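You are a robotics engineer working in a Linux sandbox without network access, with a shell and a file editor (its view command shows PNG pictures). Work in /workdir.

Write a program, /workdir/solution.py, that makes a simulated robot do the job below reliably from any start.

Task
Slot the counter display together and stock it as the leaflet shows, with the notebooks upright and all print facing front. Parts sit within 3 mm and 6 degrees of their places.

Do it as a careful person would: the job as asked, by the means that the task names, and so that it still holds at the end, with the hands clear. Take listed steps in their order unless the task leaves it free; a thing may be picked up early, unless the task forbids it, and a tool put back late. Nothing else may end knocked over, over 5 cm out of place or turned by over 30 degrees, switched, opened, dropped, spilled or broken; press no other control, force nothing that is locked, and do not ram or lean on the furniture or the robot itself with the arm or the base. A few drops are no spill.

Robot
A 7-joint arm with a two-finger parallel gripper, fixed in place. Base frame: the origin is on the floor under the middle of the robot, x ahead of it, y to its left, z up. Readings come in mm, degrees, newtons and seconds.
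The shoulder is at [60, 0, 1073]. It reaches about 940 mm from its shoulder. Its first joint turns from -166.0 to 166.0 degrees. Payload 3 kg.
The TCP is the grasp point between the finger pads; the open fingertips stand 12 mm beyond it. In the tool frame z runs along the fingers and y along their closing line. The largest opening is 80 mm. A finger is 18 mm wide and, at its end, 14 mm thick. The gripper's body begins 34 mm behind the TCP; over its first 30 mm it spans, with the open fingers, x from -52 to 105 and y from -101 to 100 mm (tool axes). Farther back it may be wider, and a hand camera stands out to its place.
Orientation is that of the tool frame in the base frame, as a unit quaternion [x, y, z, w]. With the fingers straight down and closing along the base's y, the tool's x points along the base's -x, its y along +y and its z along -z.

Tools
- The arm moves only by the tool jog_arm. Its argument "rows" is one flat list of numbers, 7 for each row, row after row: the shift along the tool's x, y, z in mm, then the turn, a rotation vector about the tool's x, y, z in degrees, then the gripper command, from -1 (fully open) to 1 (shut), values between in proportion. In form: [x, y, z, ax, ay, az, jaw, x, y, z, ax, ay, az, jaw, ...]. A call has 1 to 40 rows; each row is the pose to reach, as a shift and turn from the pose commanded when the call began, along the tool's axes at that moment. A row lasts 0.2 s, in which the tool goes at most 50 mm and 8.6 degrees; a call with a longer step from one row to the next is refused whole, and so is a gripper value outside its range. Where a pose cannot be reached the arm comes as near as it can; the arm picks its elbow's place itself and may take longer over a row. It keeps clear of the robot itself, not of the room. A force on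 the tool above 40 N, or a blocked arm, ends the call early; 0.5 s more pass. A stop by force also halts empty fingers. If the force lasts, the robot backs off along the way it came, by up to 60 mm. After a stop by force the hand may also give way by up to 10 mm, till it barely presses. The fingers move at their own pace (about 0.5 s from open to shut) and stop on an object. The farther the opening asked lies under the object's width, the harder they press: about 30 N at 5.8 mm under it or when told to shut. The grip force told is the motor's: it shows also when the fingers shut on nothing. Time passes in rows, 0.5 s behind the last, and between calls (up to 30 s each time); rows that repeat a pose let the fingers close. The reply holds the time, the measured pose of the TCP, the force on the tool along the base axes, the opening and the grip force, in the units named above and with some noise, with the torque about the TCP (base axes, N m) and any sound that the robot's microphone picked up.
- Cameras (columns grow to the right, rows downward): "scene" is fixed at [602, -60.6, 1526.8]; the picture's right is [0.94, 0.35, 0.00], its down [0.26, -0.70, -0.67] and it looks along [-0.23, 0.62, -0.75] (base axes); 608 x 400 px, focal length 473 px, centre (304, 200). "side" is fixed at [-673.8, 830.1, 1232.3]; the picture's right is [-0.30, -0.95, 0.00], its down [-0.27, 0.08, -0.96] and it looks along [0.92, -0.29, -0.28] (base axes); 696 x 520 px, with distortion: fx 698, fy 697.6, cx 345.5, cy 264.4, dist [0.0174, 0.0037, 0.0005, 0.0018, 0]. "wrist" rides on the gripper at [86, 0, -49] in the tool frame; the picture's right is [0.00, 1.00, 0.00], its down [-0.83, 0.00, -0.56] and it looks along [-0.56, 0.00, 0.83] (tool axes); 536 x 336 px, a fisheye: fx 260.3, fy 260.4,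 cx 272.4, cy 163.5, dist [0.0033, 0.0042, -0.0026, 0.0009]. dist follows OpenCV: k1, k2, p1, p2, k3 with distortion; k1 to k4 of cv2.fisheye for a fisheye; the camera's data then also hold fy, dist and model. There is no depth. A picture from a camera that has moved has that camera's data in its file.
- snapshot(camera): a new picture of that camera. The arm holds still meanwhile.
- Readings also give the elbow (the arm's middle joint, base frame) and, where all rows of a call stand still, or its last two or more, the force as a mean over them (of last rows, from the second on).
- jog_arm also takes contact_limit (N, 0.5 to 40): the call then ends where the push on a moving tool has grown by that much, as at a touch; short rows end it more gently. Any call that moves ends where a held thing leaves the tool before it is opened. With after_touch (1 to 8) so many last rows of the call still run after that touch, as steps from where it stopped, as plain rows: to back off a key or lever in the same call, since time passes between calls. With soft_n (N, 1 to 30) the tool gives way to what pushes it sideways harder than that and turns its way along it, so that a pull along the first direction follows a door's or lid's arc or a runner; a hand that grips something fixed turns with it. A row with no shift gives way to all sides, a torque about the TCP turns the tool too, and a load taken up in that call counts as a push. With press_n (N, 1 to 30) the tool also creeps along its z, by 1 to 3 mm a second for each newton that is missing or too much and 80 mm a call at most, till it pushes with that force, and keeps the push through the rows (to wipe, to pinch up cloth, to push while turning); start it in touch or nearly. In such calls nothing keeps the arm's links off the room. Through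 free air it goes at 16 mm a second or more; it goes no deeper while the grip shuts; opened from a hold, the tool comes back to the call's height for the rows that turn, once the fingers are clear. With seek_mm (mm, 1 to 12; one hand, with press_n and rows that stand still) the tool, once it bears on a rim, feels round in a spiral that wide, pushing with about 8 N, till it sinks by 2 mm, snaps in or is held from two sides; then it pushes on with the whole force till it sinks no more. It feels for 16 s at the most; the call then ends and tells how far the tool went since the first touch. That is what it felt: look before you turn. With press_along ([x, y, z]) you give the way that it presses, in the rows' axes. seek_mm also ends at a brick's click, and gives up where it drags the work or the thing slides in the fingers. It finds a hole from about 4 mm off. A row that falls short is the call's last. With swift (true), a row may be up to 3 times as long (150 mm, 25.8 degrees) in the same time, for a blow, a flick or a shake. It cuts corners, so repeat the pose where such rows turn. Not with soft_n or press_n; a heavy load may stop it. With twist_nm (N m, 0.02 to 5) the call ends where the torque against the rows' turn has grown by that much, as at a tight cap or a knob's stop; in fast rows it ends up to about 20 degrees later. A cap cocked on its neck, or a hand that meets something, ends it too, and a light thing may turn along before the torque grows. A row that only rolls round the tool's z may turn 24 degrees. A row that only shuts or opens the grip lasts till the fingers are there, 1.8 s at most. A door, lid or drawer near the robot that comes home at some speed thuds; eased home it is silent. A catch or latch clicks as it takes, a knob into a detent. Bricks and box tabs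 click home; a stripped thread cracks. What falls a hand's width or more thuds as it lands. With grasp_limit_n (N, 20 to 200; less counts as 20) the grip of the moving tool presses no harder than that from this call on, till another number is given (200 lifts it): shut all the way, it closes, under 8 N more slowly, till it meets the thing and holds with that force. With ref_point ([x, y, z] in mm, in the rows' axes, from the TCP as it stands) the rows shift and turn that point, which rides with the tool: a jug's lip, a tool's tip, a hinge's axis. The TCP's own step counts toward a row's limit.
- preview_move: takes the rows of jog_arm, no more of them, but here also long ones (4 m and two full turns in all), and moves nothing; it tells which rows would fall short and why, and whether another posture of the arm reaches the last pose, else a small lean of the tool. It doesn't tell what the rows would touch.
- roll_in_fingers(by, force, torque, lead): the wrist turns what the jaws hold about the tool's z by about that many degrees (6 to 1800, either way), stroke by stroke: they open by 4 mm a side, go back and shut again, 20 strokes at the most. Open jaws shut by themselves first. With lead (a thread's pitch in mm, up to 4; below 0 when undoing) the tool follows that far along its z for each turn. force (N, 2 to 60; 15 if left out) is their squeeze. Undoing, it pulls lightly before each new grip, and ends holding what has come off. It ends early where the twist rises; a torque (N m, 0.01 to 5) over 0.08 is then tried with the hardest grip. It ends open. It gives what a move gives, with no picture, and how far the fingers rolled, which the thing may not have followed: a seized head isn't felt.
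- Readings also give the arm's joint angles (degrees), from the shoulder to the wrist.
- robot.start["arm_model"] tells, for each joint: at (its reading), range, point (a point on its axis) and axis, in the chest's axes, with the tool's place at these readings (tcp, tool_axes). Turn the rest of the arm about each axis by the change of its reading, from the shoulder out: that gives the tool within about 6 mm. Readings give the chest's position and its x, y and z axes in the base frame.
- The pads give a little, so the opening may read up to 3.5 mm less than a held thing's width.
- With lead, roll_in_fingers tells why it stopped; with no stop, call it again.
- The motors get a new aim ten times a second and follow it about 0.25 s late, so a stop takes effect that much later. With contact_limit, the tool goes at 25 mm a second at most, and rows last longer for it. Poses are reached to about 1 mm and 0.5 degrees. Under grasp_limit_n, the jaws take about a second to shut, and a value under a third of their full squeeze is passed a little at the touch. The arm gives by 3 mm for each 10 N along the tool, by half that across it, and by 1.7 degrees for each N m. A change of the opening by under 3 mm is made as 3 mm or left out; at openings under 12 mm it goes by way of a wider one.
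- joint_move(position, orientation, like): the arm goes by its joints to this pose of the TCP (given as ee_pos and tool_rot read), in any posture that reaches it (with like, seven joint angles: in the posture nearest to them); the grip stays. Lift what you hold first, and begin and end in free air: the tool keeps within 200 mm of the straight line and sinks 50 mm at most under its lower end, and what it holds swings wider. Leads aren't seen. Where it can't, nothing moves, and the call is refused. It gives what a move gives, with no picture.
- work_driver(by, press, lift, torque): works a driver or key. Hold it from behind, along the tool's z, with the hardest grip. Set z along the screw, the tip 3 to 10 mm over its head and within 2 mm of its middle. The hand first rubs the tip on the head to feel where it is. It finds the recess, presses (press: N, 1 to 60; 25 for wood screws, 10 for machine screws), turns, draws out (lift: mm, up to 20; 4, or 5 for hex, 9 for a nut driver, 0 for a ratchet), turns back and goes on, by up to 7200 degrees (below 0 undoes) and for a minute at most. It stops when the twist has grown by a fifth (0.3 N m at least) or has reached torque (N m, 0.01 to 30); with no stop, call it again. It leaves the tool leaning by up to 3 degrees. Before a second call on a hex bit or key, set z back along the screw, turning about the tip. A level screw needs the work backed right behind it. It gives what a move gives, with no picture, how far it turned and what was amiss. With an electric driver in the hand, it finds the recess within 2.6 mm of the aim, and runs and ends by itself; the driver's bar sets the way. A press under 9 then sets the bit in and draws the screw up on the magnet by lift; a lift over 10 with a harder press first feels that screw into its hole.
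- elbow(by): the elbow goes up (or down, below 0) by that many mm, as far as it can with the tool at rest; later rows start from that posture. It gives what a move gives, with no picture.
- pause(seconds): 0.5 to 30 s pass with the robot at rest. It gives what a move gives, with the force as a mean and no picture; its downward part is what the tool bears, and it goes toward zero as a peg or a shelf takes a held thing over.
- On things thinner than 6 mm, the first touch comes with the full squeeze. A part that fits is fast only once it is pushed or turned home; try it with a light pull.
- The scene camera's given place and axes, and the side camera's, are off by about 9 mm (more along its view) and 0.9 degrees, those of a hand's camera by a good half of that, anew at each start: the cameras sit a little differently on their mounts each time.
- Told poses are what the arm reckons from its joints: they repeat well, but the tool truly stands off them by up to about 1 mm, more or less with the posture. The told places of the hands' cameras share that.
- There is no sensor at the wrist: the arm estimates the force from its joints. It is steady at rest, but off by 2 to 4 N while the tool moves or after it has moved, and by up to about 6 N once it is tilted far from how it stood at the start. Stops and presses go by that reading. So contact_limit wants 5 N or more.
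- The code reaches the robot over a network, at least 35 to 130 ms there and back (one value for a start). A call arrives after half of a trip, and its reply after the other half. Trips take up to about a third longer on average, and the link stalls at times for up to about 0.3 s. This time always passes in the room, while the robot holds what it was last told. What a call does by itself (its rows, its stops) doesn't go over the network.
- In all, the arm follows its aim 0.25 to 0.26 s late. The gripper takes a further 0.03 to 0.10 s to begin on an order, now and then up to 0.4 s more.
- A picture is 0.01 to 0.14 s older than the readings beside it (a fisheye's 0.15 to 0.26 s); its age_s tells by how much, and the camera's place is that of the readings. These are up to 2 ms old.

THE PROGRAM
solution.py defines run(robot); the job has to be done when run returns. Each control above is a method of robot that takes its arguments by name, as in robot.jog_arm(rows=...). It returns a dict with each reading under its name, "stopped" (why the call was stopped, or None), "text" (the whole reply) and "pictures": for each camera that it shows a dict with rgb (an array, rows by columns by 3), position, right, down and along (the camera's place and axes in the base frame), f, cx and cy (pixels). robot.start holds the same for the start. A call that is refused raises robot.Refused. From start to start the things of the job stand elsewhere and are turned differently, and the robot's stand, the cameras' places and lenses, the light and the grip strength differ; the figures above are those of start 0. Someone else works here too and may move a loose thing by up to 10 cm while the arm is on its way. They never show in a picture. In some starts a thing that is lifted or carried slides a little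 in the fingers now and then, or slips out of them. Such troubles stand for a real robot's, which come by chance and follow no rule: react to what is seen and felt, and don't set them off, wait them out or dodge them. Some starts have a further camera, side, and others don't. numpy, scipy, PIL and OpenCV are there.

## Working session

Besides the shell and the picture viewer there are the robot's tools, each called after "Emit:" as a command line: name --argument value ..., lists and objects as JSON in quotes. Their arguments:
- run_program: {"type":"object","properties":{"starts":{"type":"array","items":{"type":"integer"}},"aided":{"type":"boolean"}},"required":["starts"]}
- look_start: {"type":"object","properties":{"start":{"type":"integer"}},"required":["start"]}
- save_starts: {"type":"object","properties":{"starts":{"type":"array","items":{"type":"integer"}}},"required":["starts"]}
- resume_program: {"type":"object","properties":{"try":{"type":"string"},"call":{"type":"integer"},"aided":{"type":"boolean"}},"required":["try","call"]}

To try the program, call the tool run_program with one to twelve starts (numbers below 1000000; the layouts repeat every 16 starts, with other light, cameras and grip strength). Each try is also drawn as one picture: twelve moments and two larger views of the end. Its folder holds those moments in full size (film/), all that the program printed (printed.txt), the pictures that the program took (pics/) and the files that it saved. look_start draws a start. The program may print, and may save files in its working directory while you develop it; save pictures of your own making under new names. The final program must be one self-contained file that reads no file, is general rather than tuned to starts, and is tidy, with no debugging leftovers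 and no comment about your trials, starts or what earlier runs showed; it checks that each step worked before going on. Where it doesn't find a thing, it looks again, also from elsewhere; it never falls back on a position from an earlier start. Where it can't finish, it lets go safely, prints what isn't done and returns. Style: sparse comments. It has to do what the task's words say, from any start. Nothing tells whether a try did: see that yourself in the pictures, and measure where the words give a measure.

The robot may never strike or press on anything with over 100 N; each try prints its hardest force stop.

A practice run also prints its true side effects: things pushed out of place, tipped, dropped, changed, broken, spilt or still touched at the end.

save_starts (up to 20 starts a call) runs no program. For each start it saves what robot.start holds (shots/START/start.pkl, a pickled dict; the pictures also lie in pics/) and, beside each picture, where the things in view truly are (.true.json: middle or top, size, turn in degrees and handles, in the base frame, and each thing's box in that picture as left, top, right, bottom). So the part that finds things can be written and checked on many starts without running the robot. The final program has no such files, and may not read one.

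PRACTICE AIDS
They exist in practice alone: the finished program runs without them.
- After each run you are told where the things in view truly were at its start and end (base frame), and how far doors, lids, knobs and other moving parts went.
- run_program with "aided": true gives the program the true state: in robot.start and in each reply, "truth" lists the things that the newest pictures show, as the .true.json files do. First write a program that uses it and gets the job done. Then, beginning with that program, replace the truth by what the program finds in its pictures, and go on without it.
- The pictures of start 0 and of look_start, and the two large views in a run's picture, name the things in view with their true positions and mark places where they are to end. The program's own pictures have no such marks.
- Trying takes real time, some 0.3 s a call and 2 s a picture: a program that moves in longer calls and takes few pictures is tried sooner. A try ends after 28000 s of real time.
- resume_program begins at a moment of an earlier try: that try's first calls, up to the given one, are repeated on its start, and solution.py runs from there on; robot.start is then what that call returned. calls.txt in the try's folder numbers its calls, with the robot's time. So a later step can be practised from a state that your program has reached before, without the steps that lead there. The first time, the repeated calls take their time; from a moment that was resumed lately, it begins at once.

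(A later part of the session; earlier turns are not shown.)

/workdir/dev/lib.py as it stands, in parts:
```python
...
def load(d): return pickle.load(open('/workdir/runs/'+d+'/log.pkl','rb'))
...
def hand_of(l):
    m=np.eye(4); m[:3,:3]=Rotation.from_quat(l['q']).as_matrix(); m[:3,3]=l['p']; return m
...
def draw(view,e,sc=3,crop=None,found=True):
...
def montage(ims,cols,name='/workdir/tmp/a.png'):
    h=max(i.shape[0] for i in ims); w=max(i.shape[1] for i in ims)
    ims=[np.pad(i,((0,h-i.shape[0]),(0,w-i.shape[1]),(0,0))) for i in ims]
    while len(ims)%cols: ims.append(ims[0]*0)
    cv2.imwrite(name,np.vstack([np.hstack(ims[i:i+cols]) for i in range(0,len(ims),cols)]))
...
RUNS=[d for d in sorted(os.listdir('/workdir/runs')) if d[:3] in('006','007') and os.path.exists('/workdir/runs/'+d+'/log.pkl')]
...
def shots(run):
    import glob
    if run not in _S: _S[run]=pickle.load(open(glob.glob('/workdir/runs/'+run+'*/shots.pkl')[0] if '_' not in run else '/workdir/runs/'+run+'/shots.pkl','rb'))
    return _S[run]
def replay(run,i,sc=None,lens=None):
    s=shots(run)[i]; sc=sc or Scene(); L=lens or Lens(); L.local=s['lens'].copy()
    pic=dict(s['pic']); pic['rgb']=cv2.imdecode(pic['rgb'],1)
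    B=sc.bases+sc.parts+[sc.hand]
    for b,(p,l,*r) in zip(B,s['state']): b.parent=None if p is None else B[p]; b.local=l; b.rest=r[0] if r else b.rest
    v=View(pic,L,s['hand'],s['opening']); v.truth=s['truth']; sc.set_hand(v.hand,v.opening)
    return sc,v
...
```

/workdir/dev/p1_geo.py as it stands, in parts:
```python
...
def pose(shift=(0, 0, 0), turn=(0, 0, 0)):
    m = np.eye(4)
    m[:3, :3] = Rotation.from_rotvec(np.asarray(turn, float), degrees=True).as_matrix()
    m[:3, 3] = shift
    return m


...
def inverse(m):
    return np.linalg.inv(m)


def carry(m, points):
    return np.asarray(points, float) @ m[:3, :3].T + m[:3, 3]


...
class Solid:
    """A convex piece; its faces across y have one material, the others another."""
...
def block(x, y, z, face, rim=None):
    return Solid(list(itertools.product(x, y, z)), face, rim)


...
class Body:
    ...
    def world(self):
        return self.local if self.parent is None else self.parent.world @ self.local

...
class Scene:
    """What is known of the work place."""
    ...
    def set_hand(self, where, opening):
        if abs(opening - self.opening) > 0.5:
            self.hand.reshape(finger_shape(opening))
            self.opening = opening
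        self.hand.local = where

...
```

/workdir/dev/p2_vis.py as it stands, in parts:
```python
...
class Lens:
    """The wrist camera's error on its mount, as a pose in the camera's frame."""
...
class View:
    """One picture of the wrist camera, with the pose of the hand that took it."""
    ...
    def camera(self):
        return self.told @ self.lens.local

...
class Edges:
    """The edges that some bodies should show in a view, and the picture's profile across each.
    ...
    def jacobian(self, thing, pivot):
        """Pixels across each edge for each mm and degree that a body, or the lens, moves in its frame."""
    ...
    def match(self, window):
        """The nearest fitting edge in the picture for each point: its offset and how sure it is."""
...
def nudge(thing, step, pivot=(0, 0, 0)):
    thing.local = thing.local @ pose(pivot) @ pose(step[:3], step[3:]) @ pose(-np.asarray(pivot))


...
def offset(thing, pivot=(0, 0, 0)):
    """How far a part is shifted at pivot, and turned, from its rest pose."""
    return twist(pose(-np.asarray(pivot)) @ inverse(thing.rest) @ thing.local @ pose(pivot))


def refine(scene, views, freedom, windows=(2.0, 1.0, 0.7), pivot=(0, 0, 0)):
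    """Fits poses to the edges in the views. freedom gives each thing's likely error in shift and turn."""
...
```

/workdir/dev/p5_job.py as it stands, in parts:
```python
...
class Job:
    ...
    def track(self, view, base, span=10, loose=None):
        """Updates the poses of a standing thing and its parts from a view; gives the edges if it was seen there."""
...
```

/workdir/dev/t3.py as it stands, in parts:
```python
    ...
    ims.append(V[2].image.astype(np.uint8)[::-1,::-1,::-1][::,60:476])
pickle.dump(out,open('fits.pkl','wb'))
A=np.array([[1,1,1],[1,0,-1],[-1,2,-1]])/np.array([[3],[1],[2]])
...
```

```bash
cd /workdir/dev; cat >> lib.py <<'E'
def true_off(sc,v,b):
    T=v.truth['things'] if isinstance(v.truth,dict) else v.truth
    name={"plinth":"display plinth","header":"header sign"}.get(b.name,"display notebook" if "notebook" in b.name else b.name)
    mine=[t for t in T if t['name']==name]
    if not mine: return np.full(3,np.nan)
    mid=(b.corners.min(0)+b.corners.max(0))/2
    if 'notebook' in b.name: mid[0]=0
    c=carry(b.world,mid); t=min(mine,key=lambda t:np.linalg.norm(t['centre']-c))
    return t['centre']-c
class J0(Job):
    def __init__(s,sc): s.scene=sc
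E
cat > t10.py <<'E'
from lib import *
import lib; lib.DEBUG=False
for run in sys.argv[1:]:
  for i,s in enumerate(shots(run)):
    sc,v=replay(run,i)
    held=[p for p in sc.parts if p.parent is sc.hand]
    if not held or np.linalg.norm(v.hand[:2,3]-sc.plinth.world[:2,3])>130 or v.hand[2,3]>1050: continue
    p=held[0]; J=J0(sc); e=J.track(v,sc.plinth); pivot=carry(inverse(p.rest),(0,0,0)); p.local=p.rest
    refine(sc,[v],{p:(0,1,0,.3,0,.3)},(3,2,1,.7),pivot); R=p.world[:3,:3]
    a=(true_off(sc,v,p)-true_off(sc,v,sc.plinth))@R
    refine(sc,[v],{p:(3,1,3,.4,2,.4)},(3,2,1,.7),pivot)
    b=(true_off(sc,v,p)-true_off(sc,v,sc.plinth))@R
    print(run,i,'%-18s'%p.name,'cam%+d'%np.sign((v.camera[:3,3]-v.hand[:3,3])@R[:,0]),'fixed',a,'free',b,'plinth',true_off(sc,v,sc.plinth)@R,offset(p,pivot))
E
python t10.py 009_start1 009_start5 009_start14
```

```text
009_start1 11 side board         cam+1 fixed [ 0.11 -0.11  0.5 ] free [-0.03 -0.11  0.31] plinth [-0.18  0.72 -0.  ] [ 0.09 -0.55  0.22  0.01 -0.07 -0.05]
009_start1 12 side board         cam+1 fixed [0.04 0.62 0.79] free [-0.03  0.63  0.55] plinth [-0.24  0.79  0.01] [ 0.06 -0.56  0.24  0.   -0.01 -0.06]
009_start1 18 side board         cam+1 fixed [0.62 0.43 0.19] free [-0.14  0.45 -0.14] plinth [0.22 0.73 0.  ] [ 0.66 -0.54  0.38 -0.05 -0.15 -0.02]
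009_start1 19 side board         cam+1 fixed [-0.03 -0.13  0.29] free [-1.04 -0.15 -0.25] plinth [0.43 0.95 0.  ] [ 1.   -0.51  0.54 -0.03 -0.01 -0.11]
009_start1 25 low cross board    cam+1 fixed [ 1.31 -0.29 -0.21] free [ 0.53 -0.26 -0.35] plinth [-0.76  0.07  0.  ] [ 0.85 -0.54  0.04 -0.05  0.2   0.04]
009_start1 31 medium cross board cam+1 fixed [0.35 0.06 0.11] free [ 0.06  0.07 -0.06] plinth [-0.12  0.3   0.  ] [ 0.36 -0.57  0.11 -0.06  0.11  0.06]
009_start1 44 tall cross board   cam+1 fixed [1.52 0.47 0.23] free [ 0.16  0.56 -0.08] plinth [-0.51 -0.1   0.  ] [ 1.34 -0.55  0.33 -0.02 -0.04  0.04]
009_start1 50 divider            cam+1 fixed [ 0.66  0.35 -0.26] free [ 0.1   0.36 -0.46] plinth [-0.11  0.68  0.  ] [ 0.25 -0.58  0.31  0.03 -0.41 -0.03]
009_start1 56 green notebook     cam+1 fixed [-0.11  0.3   0.51] free [-1.53  0.29  0.3 ] plinth [-0.56 -0.25  0.  ] [ 0.78 -0.57  0.23  0.01 -0.83  0.07]
009_start1 62 red notebook       cam+1 fixed [-0.32  0.55  0.75] free [-1.24  0.51 -0.25] plinth [-0.17 -0.09  0.  ] [ 0.71 -0.39  1.    0.09 -0.24 -0.26]
009_start1 68 blue notebook      cam+1 fixed [0.3  0.27 0.47] free [-1.36  0.26  0.35] plinth [-0.22 -0.42 -0.  ] [ 0.82 -0.54  0.14 -0.01 -0.93 -0.06]
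009_start1 74 black notebook     cam+1 fixed [0.5  0.17 0.73] free [-0.53  0.15  0.66] plinth [-0.59 -0.27  0.  ] [ 0.34 -0.56  0.09 -0.02 -0.77 -0.02]
009_start1 80 header             cam+1 fixed [-0.65  0.66 -1.03] free [-1.2   0.68 -1.56] plinth [-0.1  -0.14 -0.  ] [ 0.75 -0.84  0.45 -0.3   0.12  0.24]
009_start5 11 side board         cam+1 fixed [ 1.7  -0.93  0.96] free [ 3.21 -0.94  2.72] plinth [-0.16 -0.13 -0.  ] [-2.77  0.99 -1.15 -0.24 -1.75  0.13]
009_start5 12 side board         cam+1 fixed [ 1.16 -0.39  0.79] free [ 2.71 -0.42  2.62] plinth [ 0.3  -0.09 -0.  ] [-2.86  0.95 -1.19 -0.36 -1.82  0.46]
009_start5 18 side board         cam+1 fixed [ 0.77 -1.11 -0.24] free [ 0.6  -1.02 -0.3 ] plinth [0.29 0.09 0.  ] [-0.37  0.79  0.31 -0.15 -0.72  0.16]
009_start5 19 side board         cam+1 fixed [ 0.09 -0.28  0.08] free [-0.13 -0.19 -0.19] plinth [ 0.53 -0.15 -0.  ] [-0.22  0.79  0.47 -0.08 -0.6   0.12]
009_start5 25 low cross board    cam-1 fixed [-1.39  0.8   0.29] free [-1.12  0.75  0.06] plinth [-0.76 -0.61  0.  ] [-0.29 -0.82  0.19 -0.09 -0.07  0.04]
009_start5 31 medium cross board cam+1 fixed [-0.07  0.09 -0.26] free [ 1.17  0.02 -0.53] plinth [ 0.12 -0.9  -0.01] [-1.45  0.69  0.46 -0.24 -0.36  0.09]
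009_start5 44 tall cross board   cam+1 fixed [ 1.4  -0.54 -0.46] free [ 0.85 -0.25 -0.83] plinth [-0.26 -0.66  0.  ] [ 0.5   0.62  0.4  -0.38 -0.07  0.15]
009_start5 50 divider            cam+1 fixed [ 1.45 -1.2   0.02] free [ 2.54 -1.19  0.26] plinth [-0.21  0.15  0.  ] [-1.03  0.82 -0.27 -0.01  0.09  0.23]
009_start5 51 divider            cam+1 fixed [ 1.35 -1.03 -0.68] free [ 2.13 -1.02 -0.47] plinth [-0.26  0.07  0.  ] [-0.88  0.83 -0.18 -0.06 -0.12  0.17]
009_start5 57 green notebook     cam+1 fixed [ 0.31 -0.2   0.21] free [-0.67  0.08 -0.59] plinth [-0.04 -1.19  0.01] [ 0.28  0.65  0.82 -0.16 -0.93 -0.01]
009_start5 58 green notebook     cam+1 fixed [ 0.52 -0.39  0.53] free [-0.11 -0.17 -0.36] plinth [ 0.16 -1.06 -0.  ] [ 0.1   0.69  0.92 -0.07 -0.7  -0.03]
009_start5 64 red notebook       cam+1 fixed [ 0.76 -0.26  0.37] free [-0.33 -0.08 -0.22] plinth [-0.18 -1.17 -0.01] [ 0.24  0.68  0.62 -0.2  -1.11 -0.04]
009_start5 70 blue notebook      cam+1 fixed [ 0.54 -0.19 -0.11] free [-0.26 -0.11 -0.58] plinth [-0.02 -1.44  0.01] [ 0.36  0.63  0.49 -0.16 -0.51  0.06]
009_start5 76 black notebook     cam+1 fixed [ 1.35 -0.91  0.25] free [ 0.6  -0.78 -0.64] plinth [-0.45 -0.76 -0.  ] [ 0.54  0.67  0.9  -0.14 -0.23 -0.03]
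009_start5 82 header             cam+1 fixed [ 0.8   1.22 -0.8 ] free [1.08 0.99 0.92] plinth [-0.53 -1.59 -0.01] [-0.91  0.69 -1.49 -0.46 -0.34  0.26]
009_start5 83 header             cam+1 fixed [ 1.19  0.83 -0.89] free [ 1.49  0.8  -0.51] plinth [-0.54 -1.38 -0.01] [-0.35  0.51 -0.36 -0.55 -0.03  0.28]
009_start14 11 side board         cam+1 fixed [ 1.34 -0.71  1.02] free [ 1.08 -0.63  0.55] plinth [-0.19  0.1   0.  ] [-0.16  1.15  0.67 -0.28 -0.57  0.15]
009_start14 12 side board         cam+1 fixed [ 1.52 -0.03  0.68] free [1.29 0.02 0.05] plinth [-0.09  0.29 -0.  ] [-0.01  1.15  0.75 -0.25 -0.33  0.1 ]
```

```bash
cd /workdir/dev; cat > t11.py <<'E'
from lib import *
import lib; lib.DEBUG=False
ims=[]
for run,i in (('009_start1',4),('009_start5',4),('009_start3',4)):
    sc,v=replay(run,i); 
    try: v.lens.local=shots(run)[8]['lens']
    except IndexError: pass
    e=Edges(sc,v,[sc.hand],3); ims.append(draw(v,e,5,(110,0,430,115)))
montage(ims,1)
E
python t11.py
```

```text
(no output)
```

View /workdir/tmp/a.png

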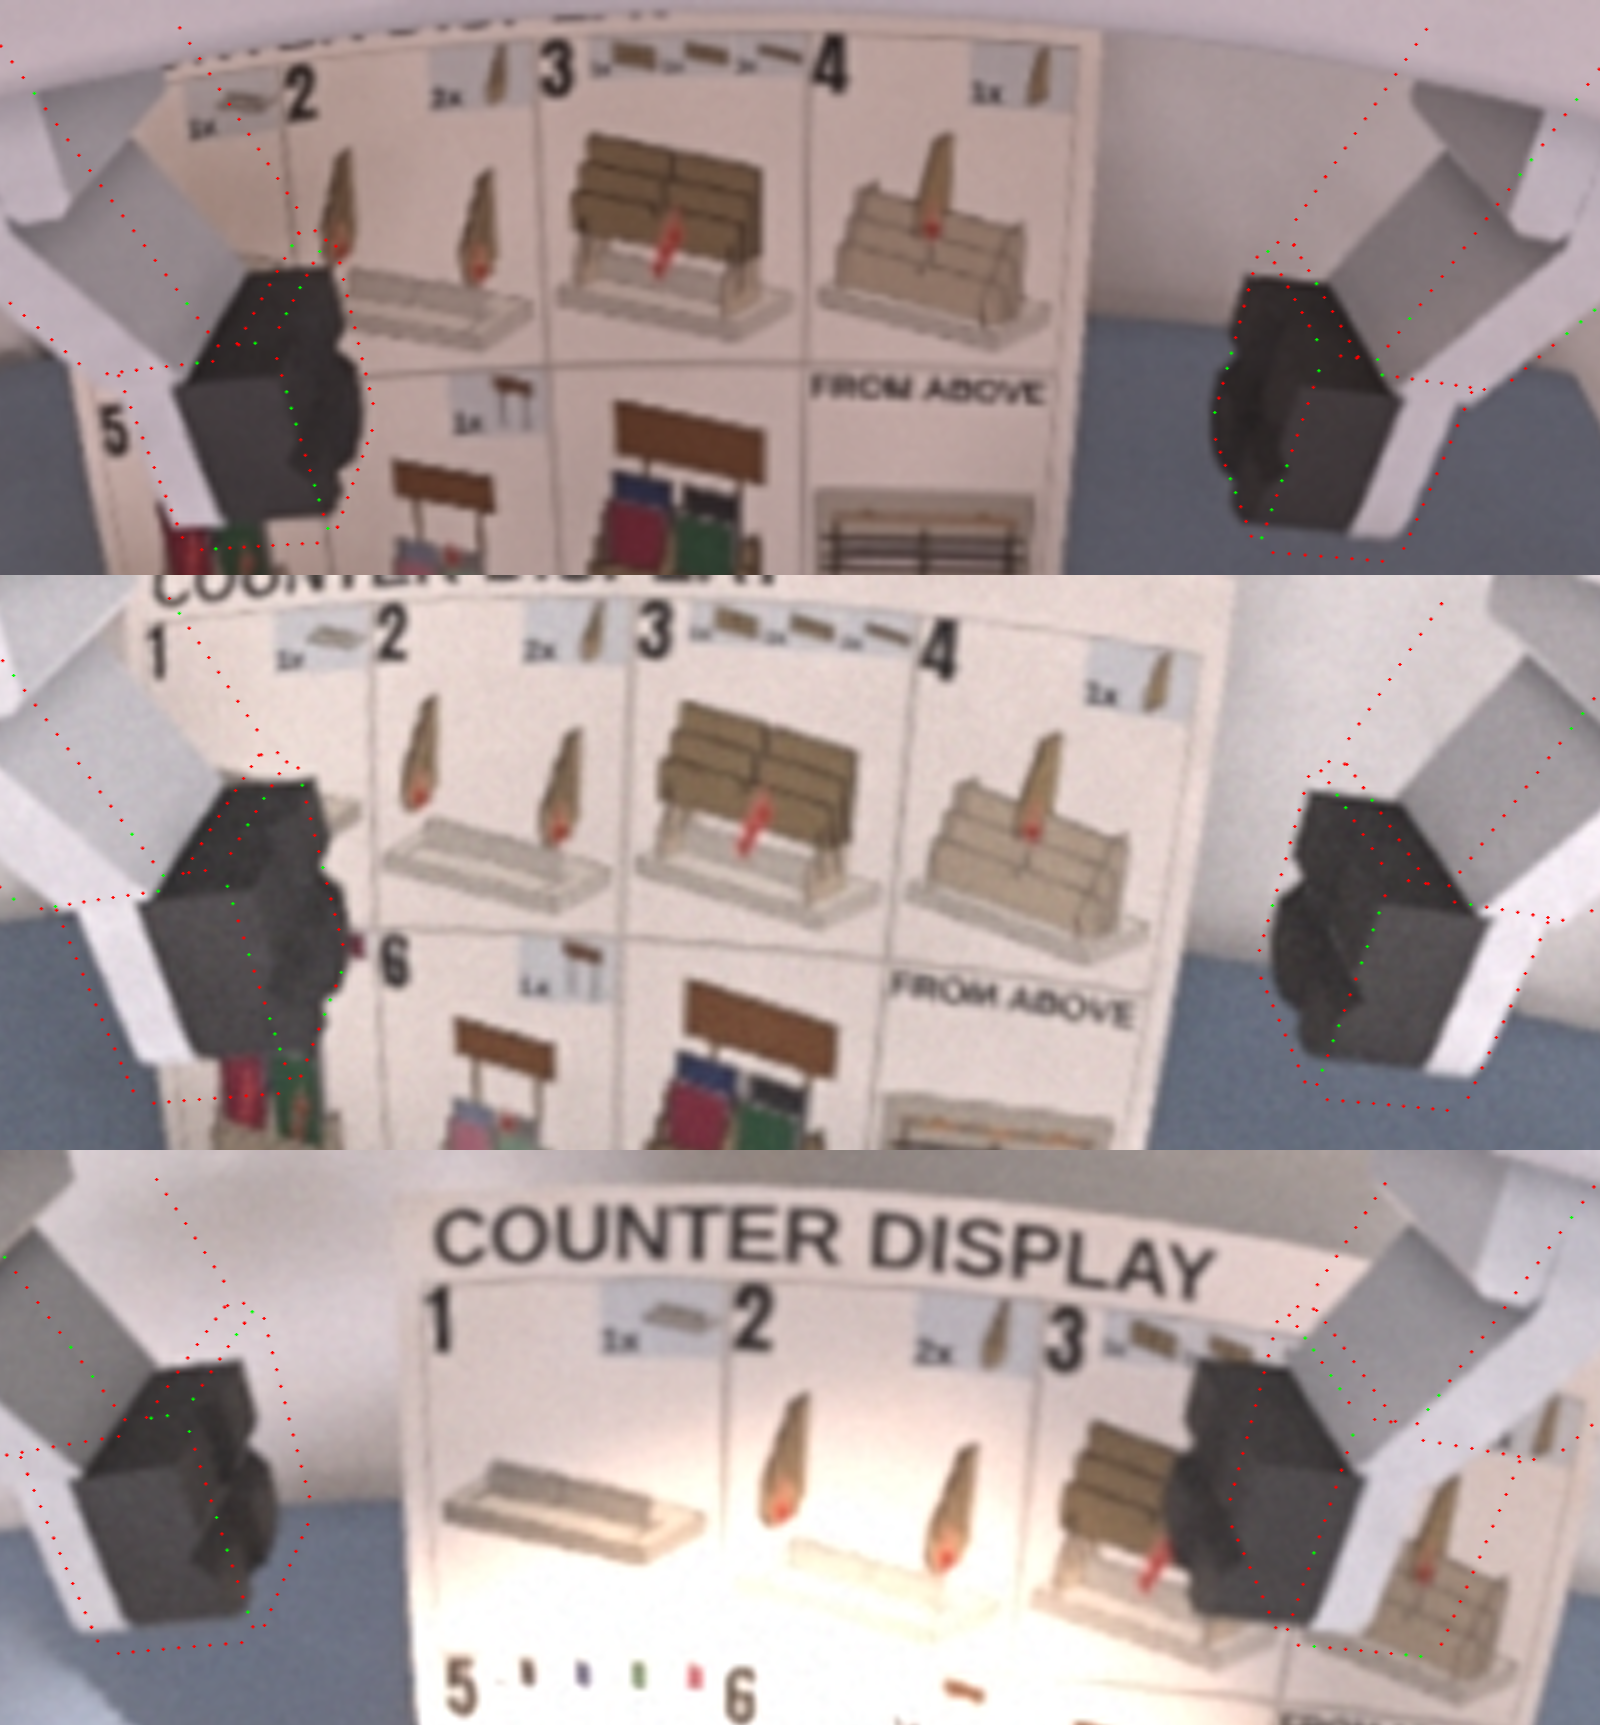

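```bash
cd /workdir/dev; cat t3.py | head -40; python - <<'E'
from lib import *
F=pickle.load(open('fits.pkl','rb')); print(type(F),list(F)[:20]); k=list(F)[0]; print(type(F[k]), F[k].keys() if isinstance(F[k],dict) else [type(x) for x in F[k]])
L=load(RUNS[0]); print([(l['tag'],l['cam'],l['opening']) for l in L]); L=load(RUNS[-1]); print([(l['tag'],l['cam'],l['opening']) for l in L])
ims=[]
for run,i in (('009_start1',4),('009_start1',13),('009_start1',11),('009_start5',13)):
    sc,v=replay(run,i); v.image=255*(v.image/255)**.6
    ims.append(draw(v,None,8,(110,20,310,115) if i==4 else (170,20,370,115)))
montage(ims,1)
E
```

```text
from lib import *
out={}; ims=[]
for d in RUNS:
    L=load(d); sc=Scene(); lens=Lens()
    for l in L[:3]: set_truth(sc,things(l))
    V=[View(l['pic'],lens,hand_of(l),l['opening'] or (80 if i<3 else 24)) for i,l in enumerate(L[:5])]
    fr={b:[1,1,0,0,0,.6] for b in sc.bases[:3]}; fr[lens]=[4,4,4,.7,.7,.7]; fr[sc.header]=[.3,.3,0,1,.5,0]
    s,c=refine(sc,V,fr,(4,3,2,1,.7))
    col={}
    for v in V[:3]:
        sc.hand.reshape(finger_shape(80)); sc.hand.opening=80; sc.hand.local=v.hand
        uv=np.stack(np.meshgrid(np.arange(60,476,2.),np.arange(10,326,2.)),-1).reshape(-1,2)
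        rays=unproject(v,uv); dep,own,mat,nor=cast(sc.known(),v.camera[:3,3],rays); X=v.camera[:3,3]+rays*dep[:,None]
        rgb=v.image[uv[:,1].astype(int),uv[:,0].astype(int)]; near=np.linalg.norm(X[:,:2]-sc.plinth.world[:2,3],axis=1)<150
        tb=np.median(rgb[(mat==0)&near],0)
        col.setdefault('T',[]).append(tb)
        for k,m in enumerate(MATERIALS):
            sel=(mat==k)&((k>0)|near)
            if sel.sum()>15: col.setdefault(m,[]).append(np.log((rgb[sel]+8)/(tb+8)))
    out[d]=(lens.local,[b.local for b in sc.bases],col)
    print(d,twist(lens.local),[round(float(e.support()),2) for e in s],np.array(col['T']).mean(0),np.array(col['T']).mean(1))
    ims.append(V[2].image.astype(np.uint8)[::-1,::-1,::-1][::,60:476])
pickle.dump(out,open('fits.pkl','wb'))
A=np.array([[1,1,1],[1,0,-1],[-1,2,-1]])/np.array([[3],[1],[2]])
for m in MATERIALS:
    R=[np.vstack(o[2][m]) for o in out.values() if m in o[2]]
    if not R: continue
    med=np.array([np.median(r,0) for r in R]); allv=np.vstack(R)@A.T
    print(m,np.round(np.exp(np.median(med,0))*(np.array([110,122,146])+8)-8),'LAB',np.median(allv,0),'mad',1.48*np.median(np.abs(allv-np.median(allv,0)),0),'between',(med@A.T).std(0))
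montage(ims[:12],4)
<class 'dict'> ['006_start10', '006_start4', '006_start5', '006_start7', '006_start8', '006_start9', '007_start1000', '007_start1001', '007_start1002', '007_start1004', '007_start1005', '007_start1006', '007_start2017', '007_start2020']
<class 'tuple'> [<class 'numpy.ndarray'>, <class 'list'>, <class 'dict'>]
[('ovB', 'wrist', None), ('ovK', 'wrist', None), ('ovP', 'wrist', None), ('above', 'wrist', None), ('pre', 'wrist', None), ('grip', 'wrist', None), ('lift', 'wrist', None), ('hover', 'wrist', None), ('back', 'wrist', None), ('above', 'wrist', None), ('pre', 'wrist', None), ('grip', 'wrist', None), ('lift', 'wrist', None), ('hover', 'wrist', None), ('back', 'wrist', None), ('above', 'wrist', None), ('pre', 'wrist', None), ('grip', 'wrist', None), ('lift', 'wrist', None), ('hover', 'wrist', None), ('back', 'wrist', None), ('above', 'wrist', None), ('pre', 'wrist', None), ('grip', 'wrist', None), ('lift', 'wrist', None), ('hover', 'wrist', None), ('back', 'wrist', None), ('above', 'wrist', None), ('pre', 'wrist', None), ('grip', 'wrist', None), ('lift', 'wrist', None), ('hover', 'wrist', None), ('back', 'wrist', None), ('above', 'wrist', None), ('pre', 'wrist', None), ('grip', 'wrist', None), ('lift', 'wrist', None), ('hover', 'wrist', None), ('back', 'wrist', None), ('above', 'wrist', None), ('pre', 'wrist', None), ('grip', 'wrist', None), ('lift', 'wrist', None), ('hover', 'wrist', None), ('back', 'wrist', None), ('end', 'scene', None)]
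[('ovB', 'wrist', None), ('ovK', 'wrist', None), ('ovP', 'wrist', None), ('above', 'wrist', None), ('pre', 'wrist', None), ('grip', 'wrist', None), ('lift', 'wrist', None), ('hover', 'wrist', None), ('back', 'wrist', None), ('end', 'scene', None)]
```

View /workdir/tmp/a.png

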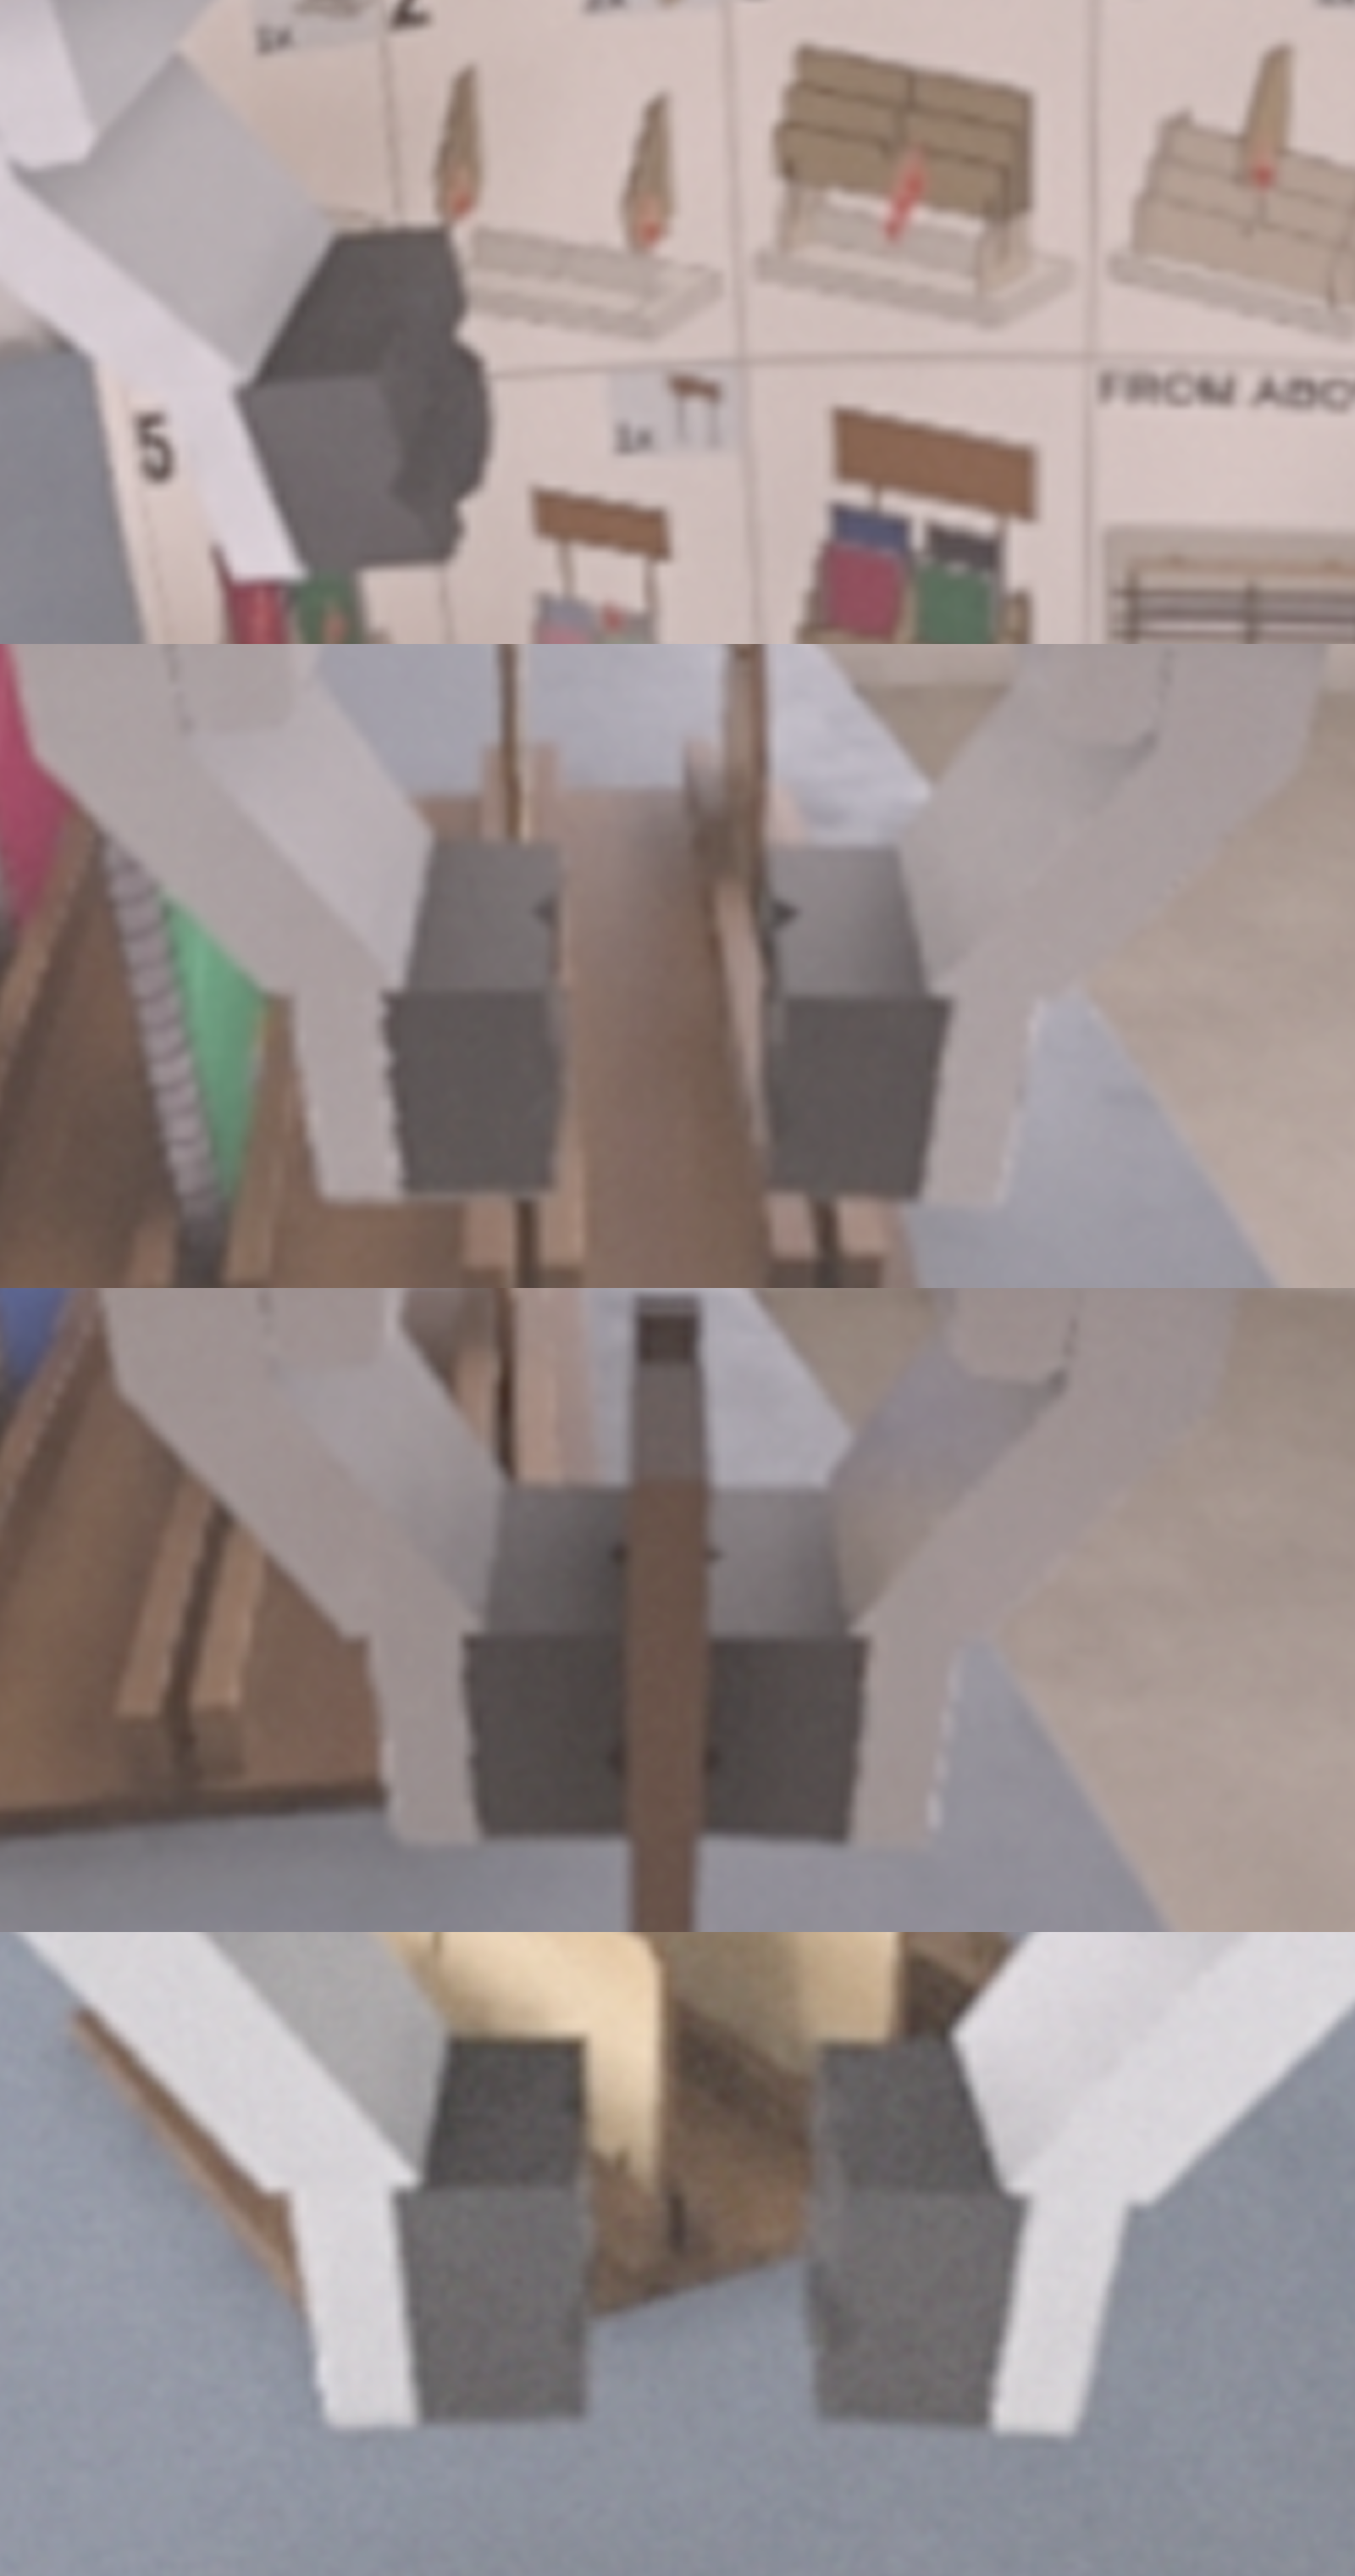

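```bash
cd /workdir/dev; cat > t12.py <<'E'
from lib import *
import lib; lib.DEBUG=False
P=np.array([8.75,9.3,14.,-9.,9.])  # w,t,t2,top,tip
def shape(opening):
    w,t,t2,top,tip=P; out=[]
    for s in (-1,1):
        g=opening/2
        out+=[block((-w,w),(s*g,s*(g+t)),(top,tip),'pad'),block((-w,w),(s*(g+t),s*(g+t2)),(top,tip),'finger'),
              Solid([(x,s*(g+y),z) for x in(-w,w) for y,z in((t-1.3,top),(t2+1,top),(18,-21),(27,-21))],'finger')]
    return out
lib.finger_shape=shape
F=pickle.load(open('fits.pkl','rb')); data=[]
for d in RUNS:
    L=load(d); sc=Scene(); lens=Lens(); lens.local=F[d][0]
    for b,l in zip(sc.bases,F[d][1]): b.local=l
    V=[View(l['pic'],lens,hand_of(l),80 if i<3 else 24) for i,l in enumerate(L[:5])]
    m=inverse(V[0].hand)@V[0].told
    mount=pose((86,0,-49)); mount[:3,:3]=m[:3,:3]
    for v in V: v.hand=v.told@inverse(m)
    data.append((d,sc,lens,V,0))
for d in ('009_start1','009_start5','009_start14','008_start1'):
    sc,v=replay(d,7); lens=v.lens; V=[]
    for i in (3,4,5,6,7,8): 
        u=replay(d,i)[1]; u.lens=lens; V.append(u)
    data.append((d,sc,lens,V,1))
for it,window in enumerate((4,3,2,1.5,1,1)):
    A=np.zeros((5,5)); B=np.zeros(5); res=[]
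    for d,sc,lens,V,new in data:
        Js=[];Ws=[];G=[]
        for v in V:
            sc.opening=-9; sc.set_hand(v.hand,v.opening); g=v.opening/2; E=sc.hand.edges
            sc.hand.edges=E[(np.abs(E[...,1]).max(1)>g+1)&(E[...,2].min(1)>P[3]-1)&(np.abs(E[...,1]).min(1)<g+P[1]+.5)&(np.abs(E[...,1]).max(1)<g+P[1]+.5)]
            e=Edges(sc,v,[sc.hand],2*window+1); f,s=e.match(window); L=e.local; J=e.jacobian(sc.hand,(0,0,0))[:,:3]
            y=np.abs(L[:,1])-g; sy=np.sign(L[:,1]); u=(L[:,2]-P[3])/(P[4]-P[3])
            Js.append(np.c_[J[:,0]*L[:,0]/P[0],J[:,1]*sy*(y/P[1]).clip(0,1),0*y,J[:,2]*(1-u),J[:,2]*u,e.jacobian(lens,(0,0,0))]); Ws.append(s*e.weight); G.append(f)
        J=np.vstack(Js); W=np.concatenate(Ws); G=np.concatenate(G)
        # lens error about its plinth-based estimate: shift 0.8 mm with the turn that keeps the table in place
        C=np.diag([.15,.15,.4,.03,.03,.08])**2
        for a in([.8,0,0,0,-np.degrees(.8/380),0],[0,.8,0,np.degrees(.8/380),0,0]): C+=np.outer(a,a)
        x=np.zeros(11)
        for _ in range(5):
            w=W/(1+((G-J@x)/(.5*window))**2)/.6**2/len(V); N=J.T@(J*w[:,None]); N[5:,5:]+=np.linalg.inv(C); r=J.T@(w*G)
            x[5:]=np.linalg.solve(N[5:,5:],r[5:])
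        K=N[:5,5:]@np.linalg.inv(N[5:,5:]); A+=N[:5,:5]-K@N[5:,:5]; B+=r[:5]-K@r[5:]
        res.append((d,x[5:],np.sqrt((w*(G-J@x)**2).sum()/w.sum()),(W>0).mean()))
    P+=np.linalg.solve(A+np.eye(5),B); print(window,P,np.sqrt(np.diag(np.linalg.inv(A+np.eye(5)))))
for r in res: print(r[0],r[1],'%.2f %.2f'%r[2:])
ims=[]
for (d,sc,lens,V,new),r in list(zip(data,res))[-5:-1]:
    nudge(lens,r[1]); 
    for v in (V[1],V[4]):
        sc.opening=-9; ims.append(draw(v,Edges(sc,v,[sc.hand],3),3,(110,0,430,115)))
montage(ims,2)
E
python t12.py
```

```text
4 [ 8.86  9.35 14.   -6.84  9.96] [0.05 0.02 1.   0.11 0.11]
3 [ 8.51  9.38 14.   -6.    9.7 ] [0.03 0.02 1.   0.1  0.11]
2 [ 8.46  9.39 14.   -5.92  9.52] [0.03 0.02 1.   0.11 0.11]
1.5 [ 8.46  9.39 14.   -5.91  9.49] [0.03 0.02 1.   0.11 0.11]
1 [ 8.45  9.39 14.   -5.94  9.46] [0.04 0.03 1.   0.11 0.12]
1 [ 8.45  9.39 14.   -5.96  9.46] [0.04 0.03 1.   0.11 0.12]
006_start10 [-0.35  1.14  0.34  0.16  0.03 -0.04] 0.29 0.58
006_start4 [-0.63  0.51  0.3   0.08  0.09 -0.03] 0.28 0.87
006_start5 [0.01 0.91 0.03 0.13 0.   0.01] 0.17 0.91
006_start7 [-0.71  0.23 -0.25  0.03  0.1   0.05] 0.38 0.49
006_start8 [-0.05 -1.52 -0.03 -0.21  0.01  0.  ] 0.32 0.51
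006_start9 [-0.98 -0.59 -0.03 -0.08  0.12 -0.07] 0.23 0.64
007_start1000 [ 0.09  1.    0.19  0.14 -0.01  0.  ] 0.24 0.90
007_start1001 [ 0.19 -1.18 -0.24 -0.17 -0.03 -0.03] 0.28 0.71
007_start1002 [ 0.35  1.15  0.15  0.16 -0.05  0.02] 0.25 0.59
007_start1004 [ 0.29  1.    0.41  0.15 -0.03 -0.  ] 0.19 0.83
007_start1005 [-0.29 -0.01  0.08  0.    0.04  0.02] 0.24 0.98
007_start1006 [-0.91  0.76  0.57  0.12  0.12 -0.04] 0.23 0.78
007_start2017 [-0.48 -0.69 -0.14 -0.1   0.06 -0.02] 0.18 0.96
007_start2020 [-0.73 -0.16 -0.11 -0.02  0.09 -0.02] 0.21 0.97
009_start1 [-0.86  0.05 -0.29  0.01  0.1   0.01] 0.25 0.96
009_start5 [ 0.82 -0.93 -0.21 -0.13 -0.11  0.01] 0.26 0.62
009_start14 [ 1.34 -0.09 -0.07 -0.01 -0.19 -0.01] 0.30 0.44
008_start1 [-0.01  0.61 -0.3   0.08 -0.02 -0.08] 0.28 0.89
```

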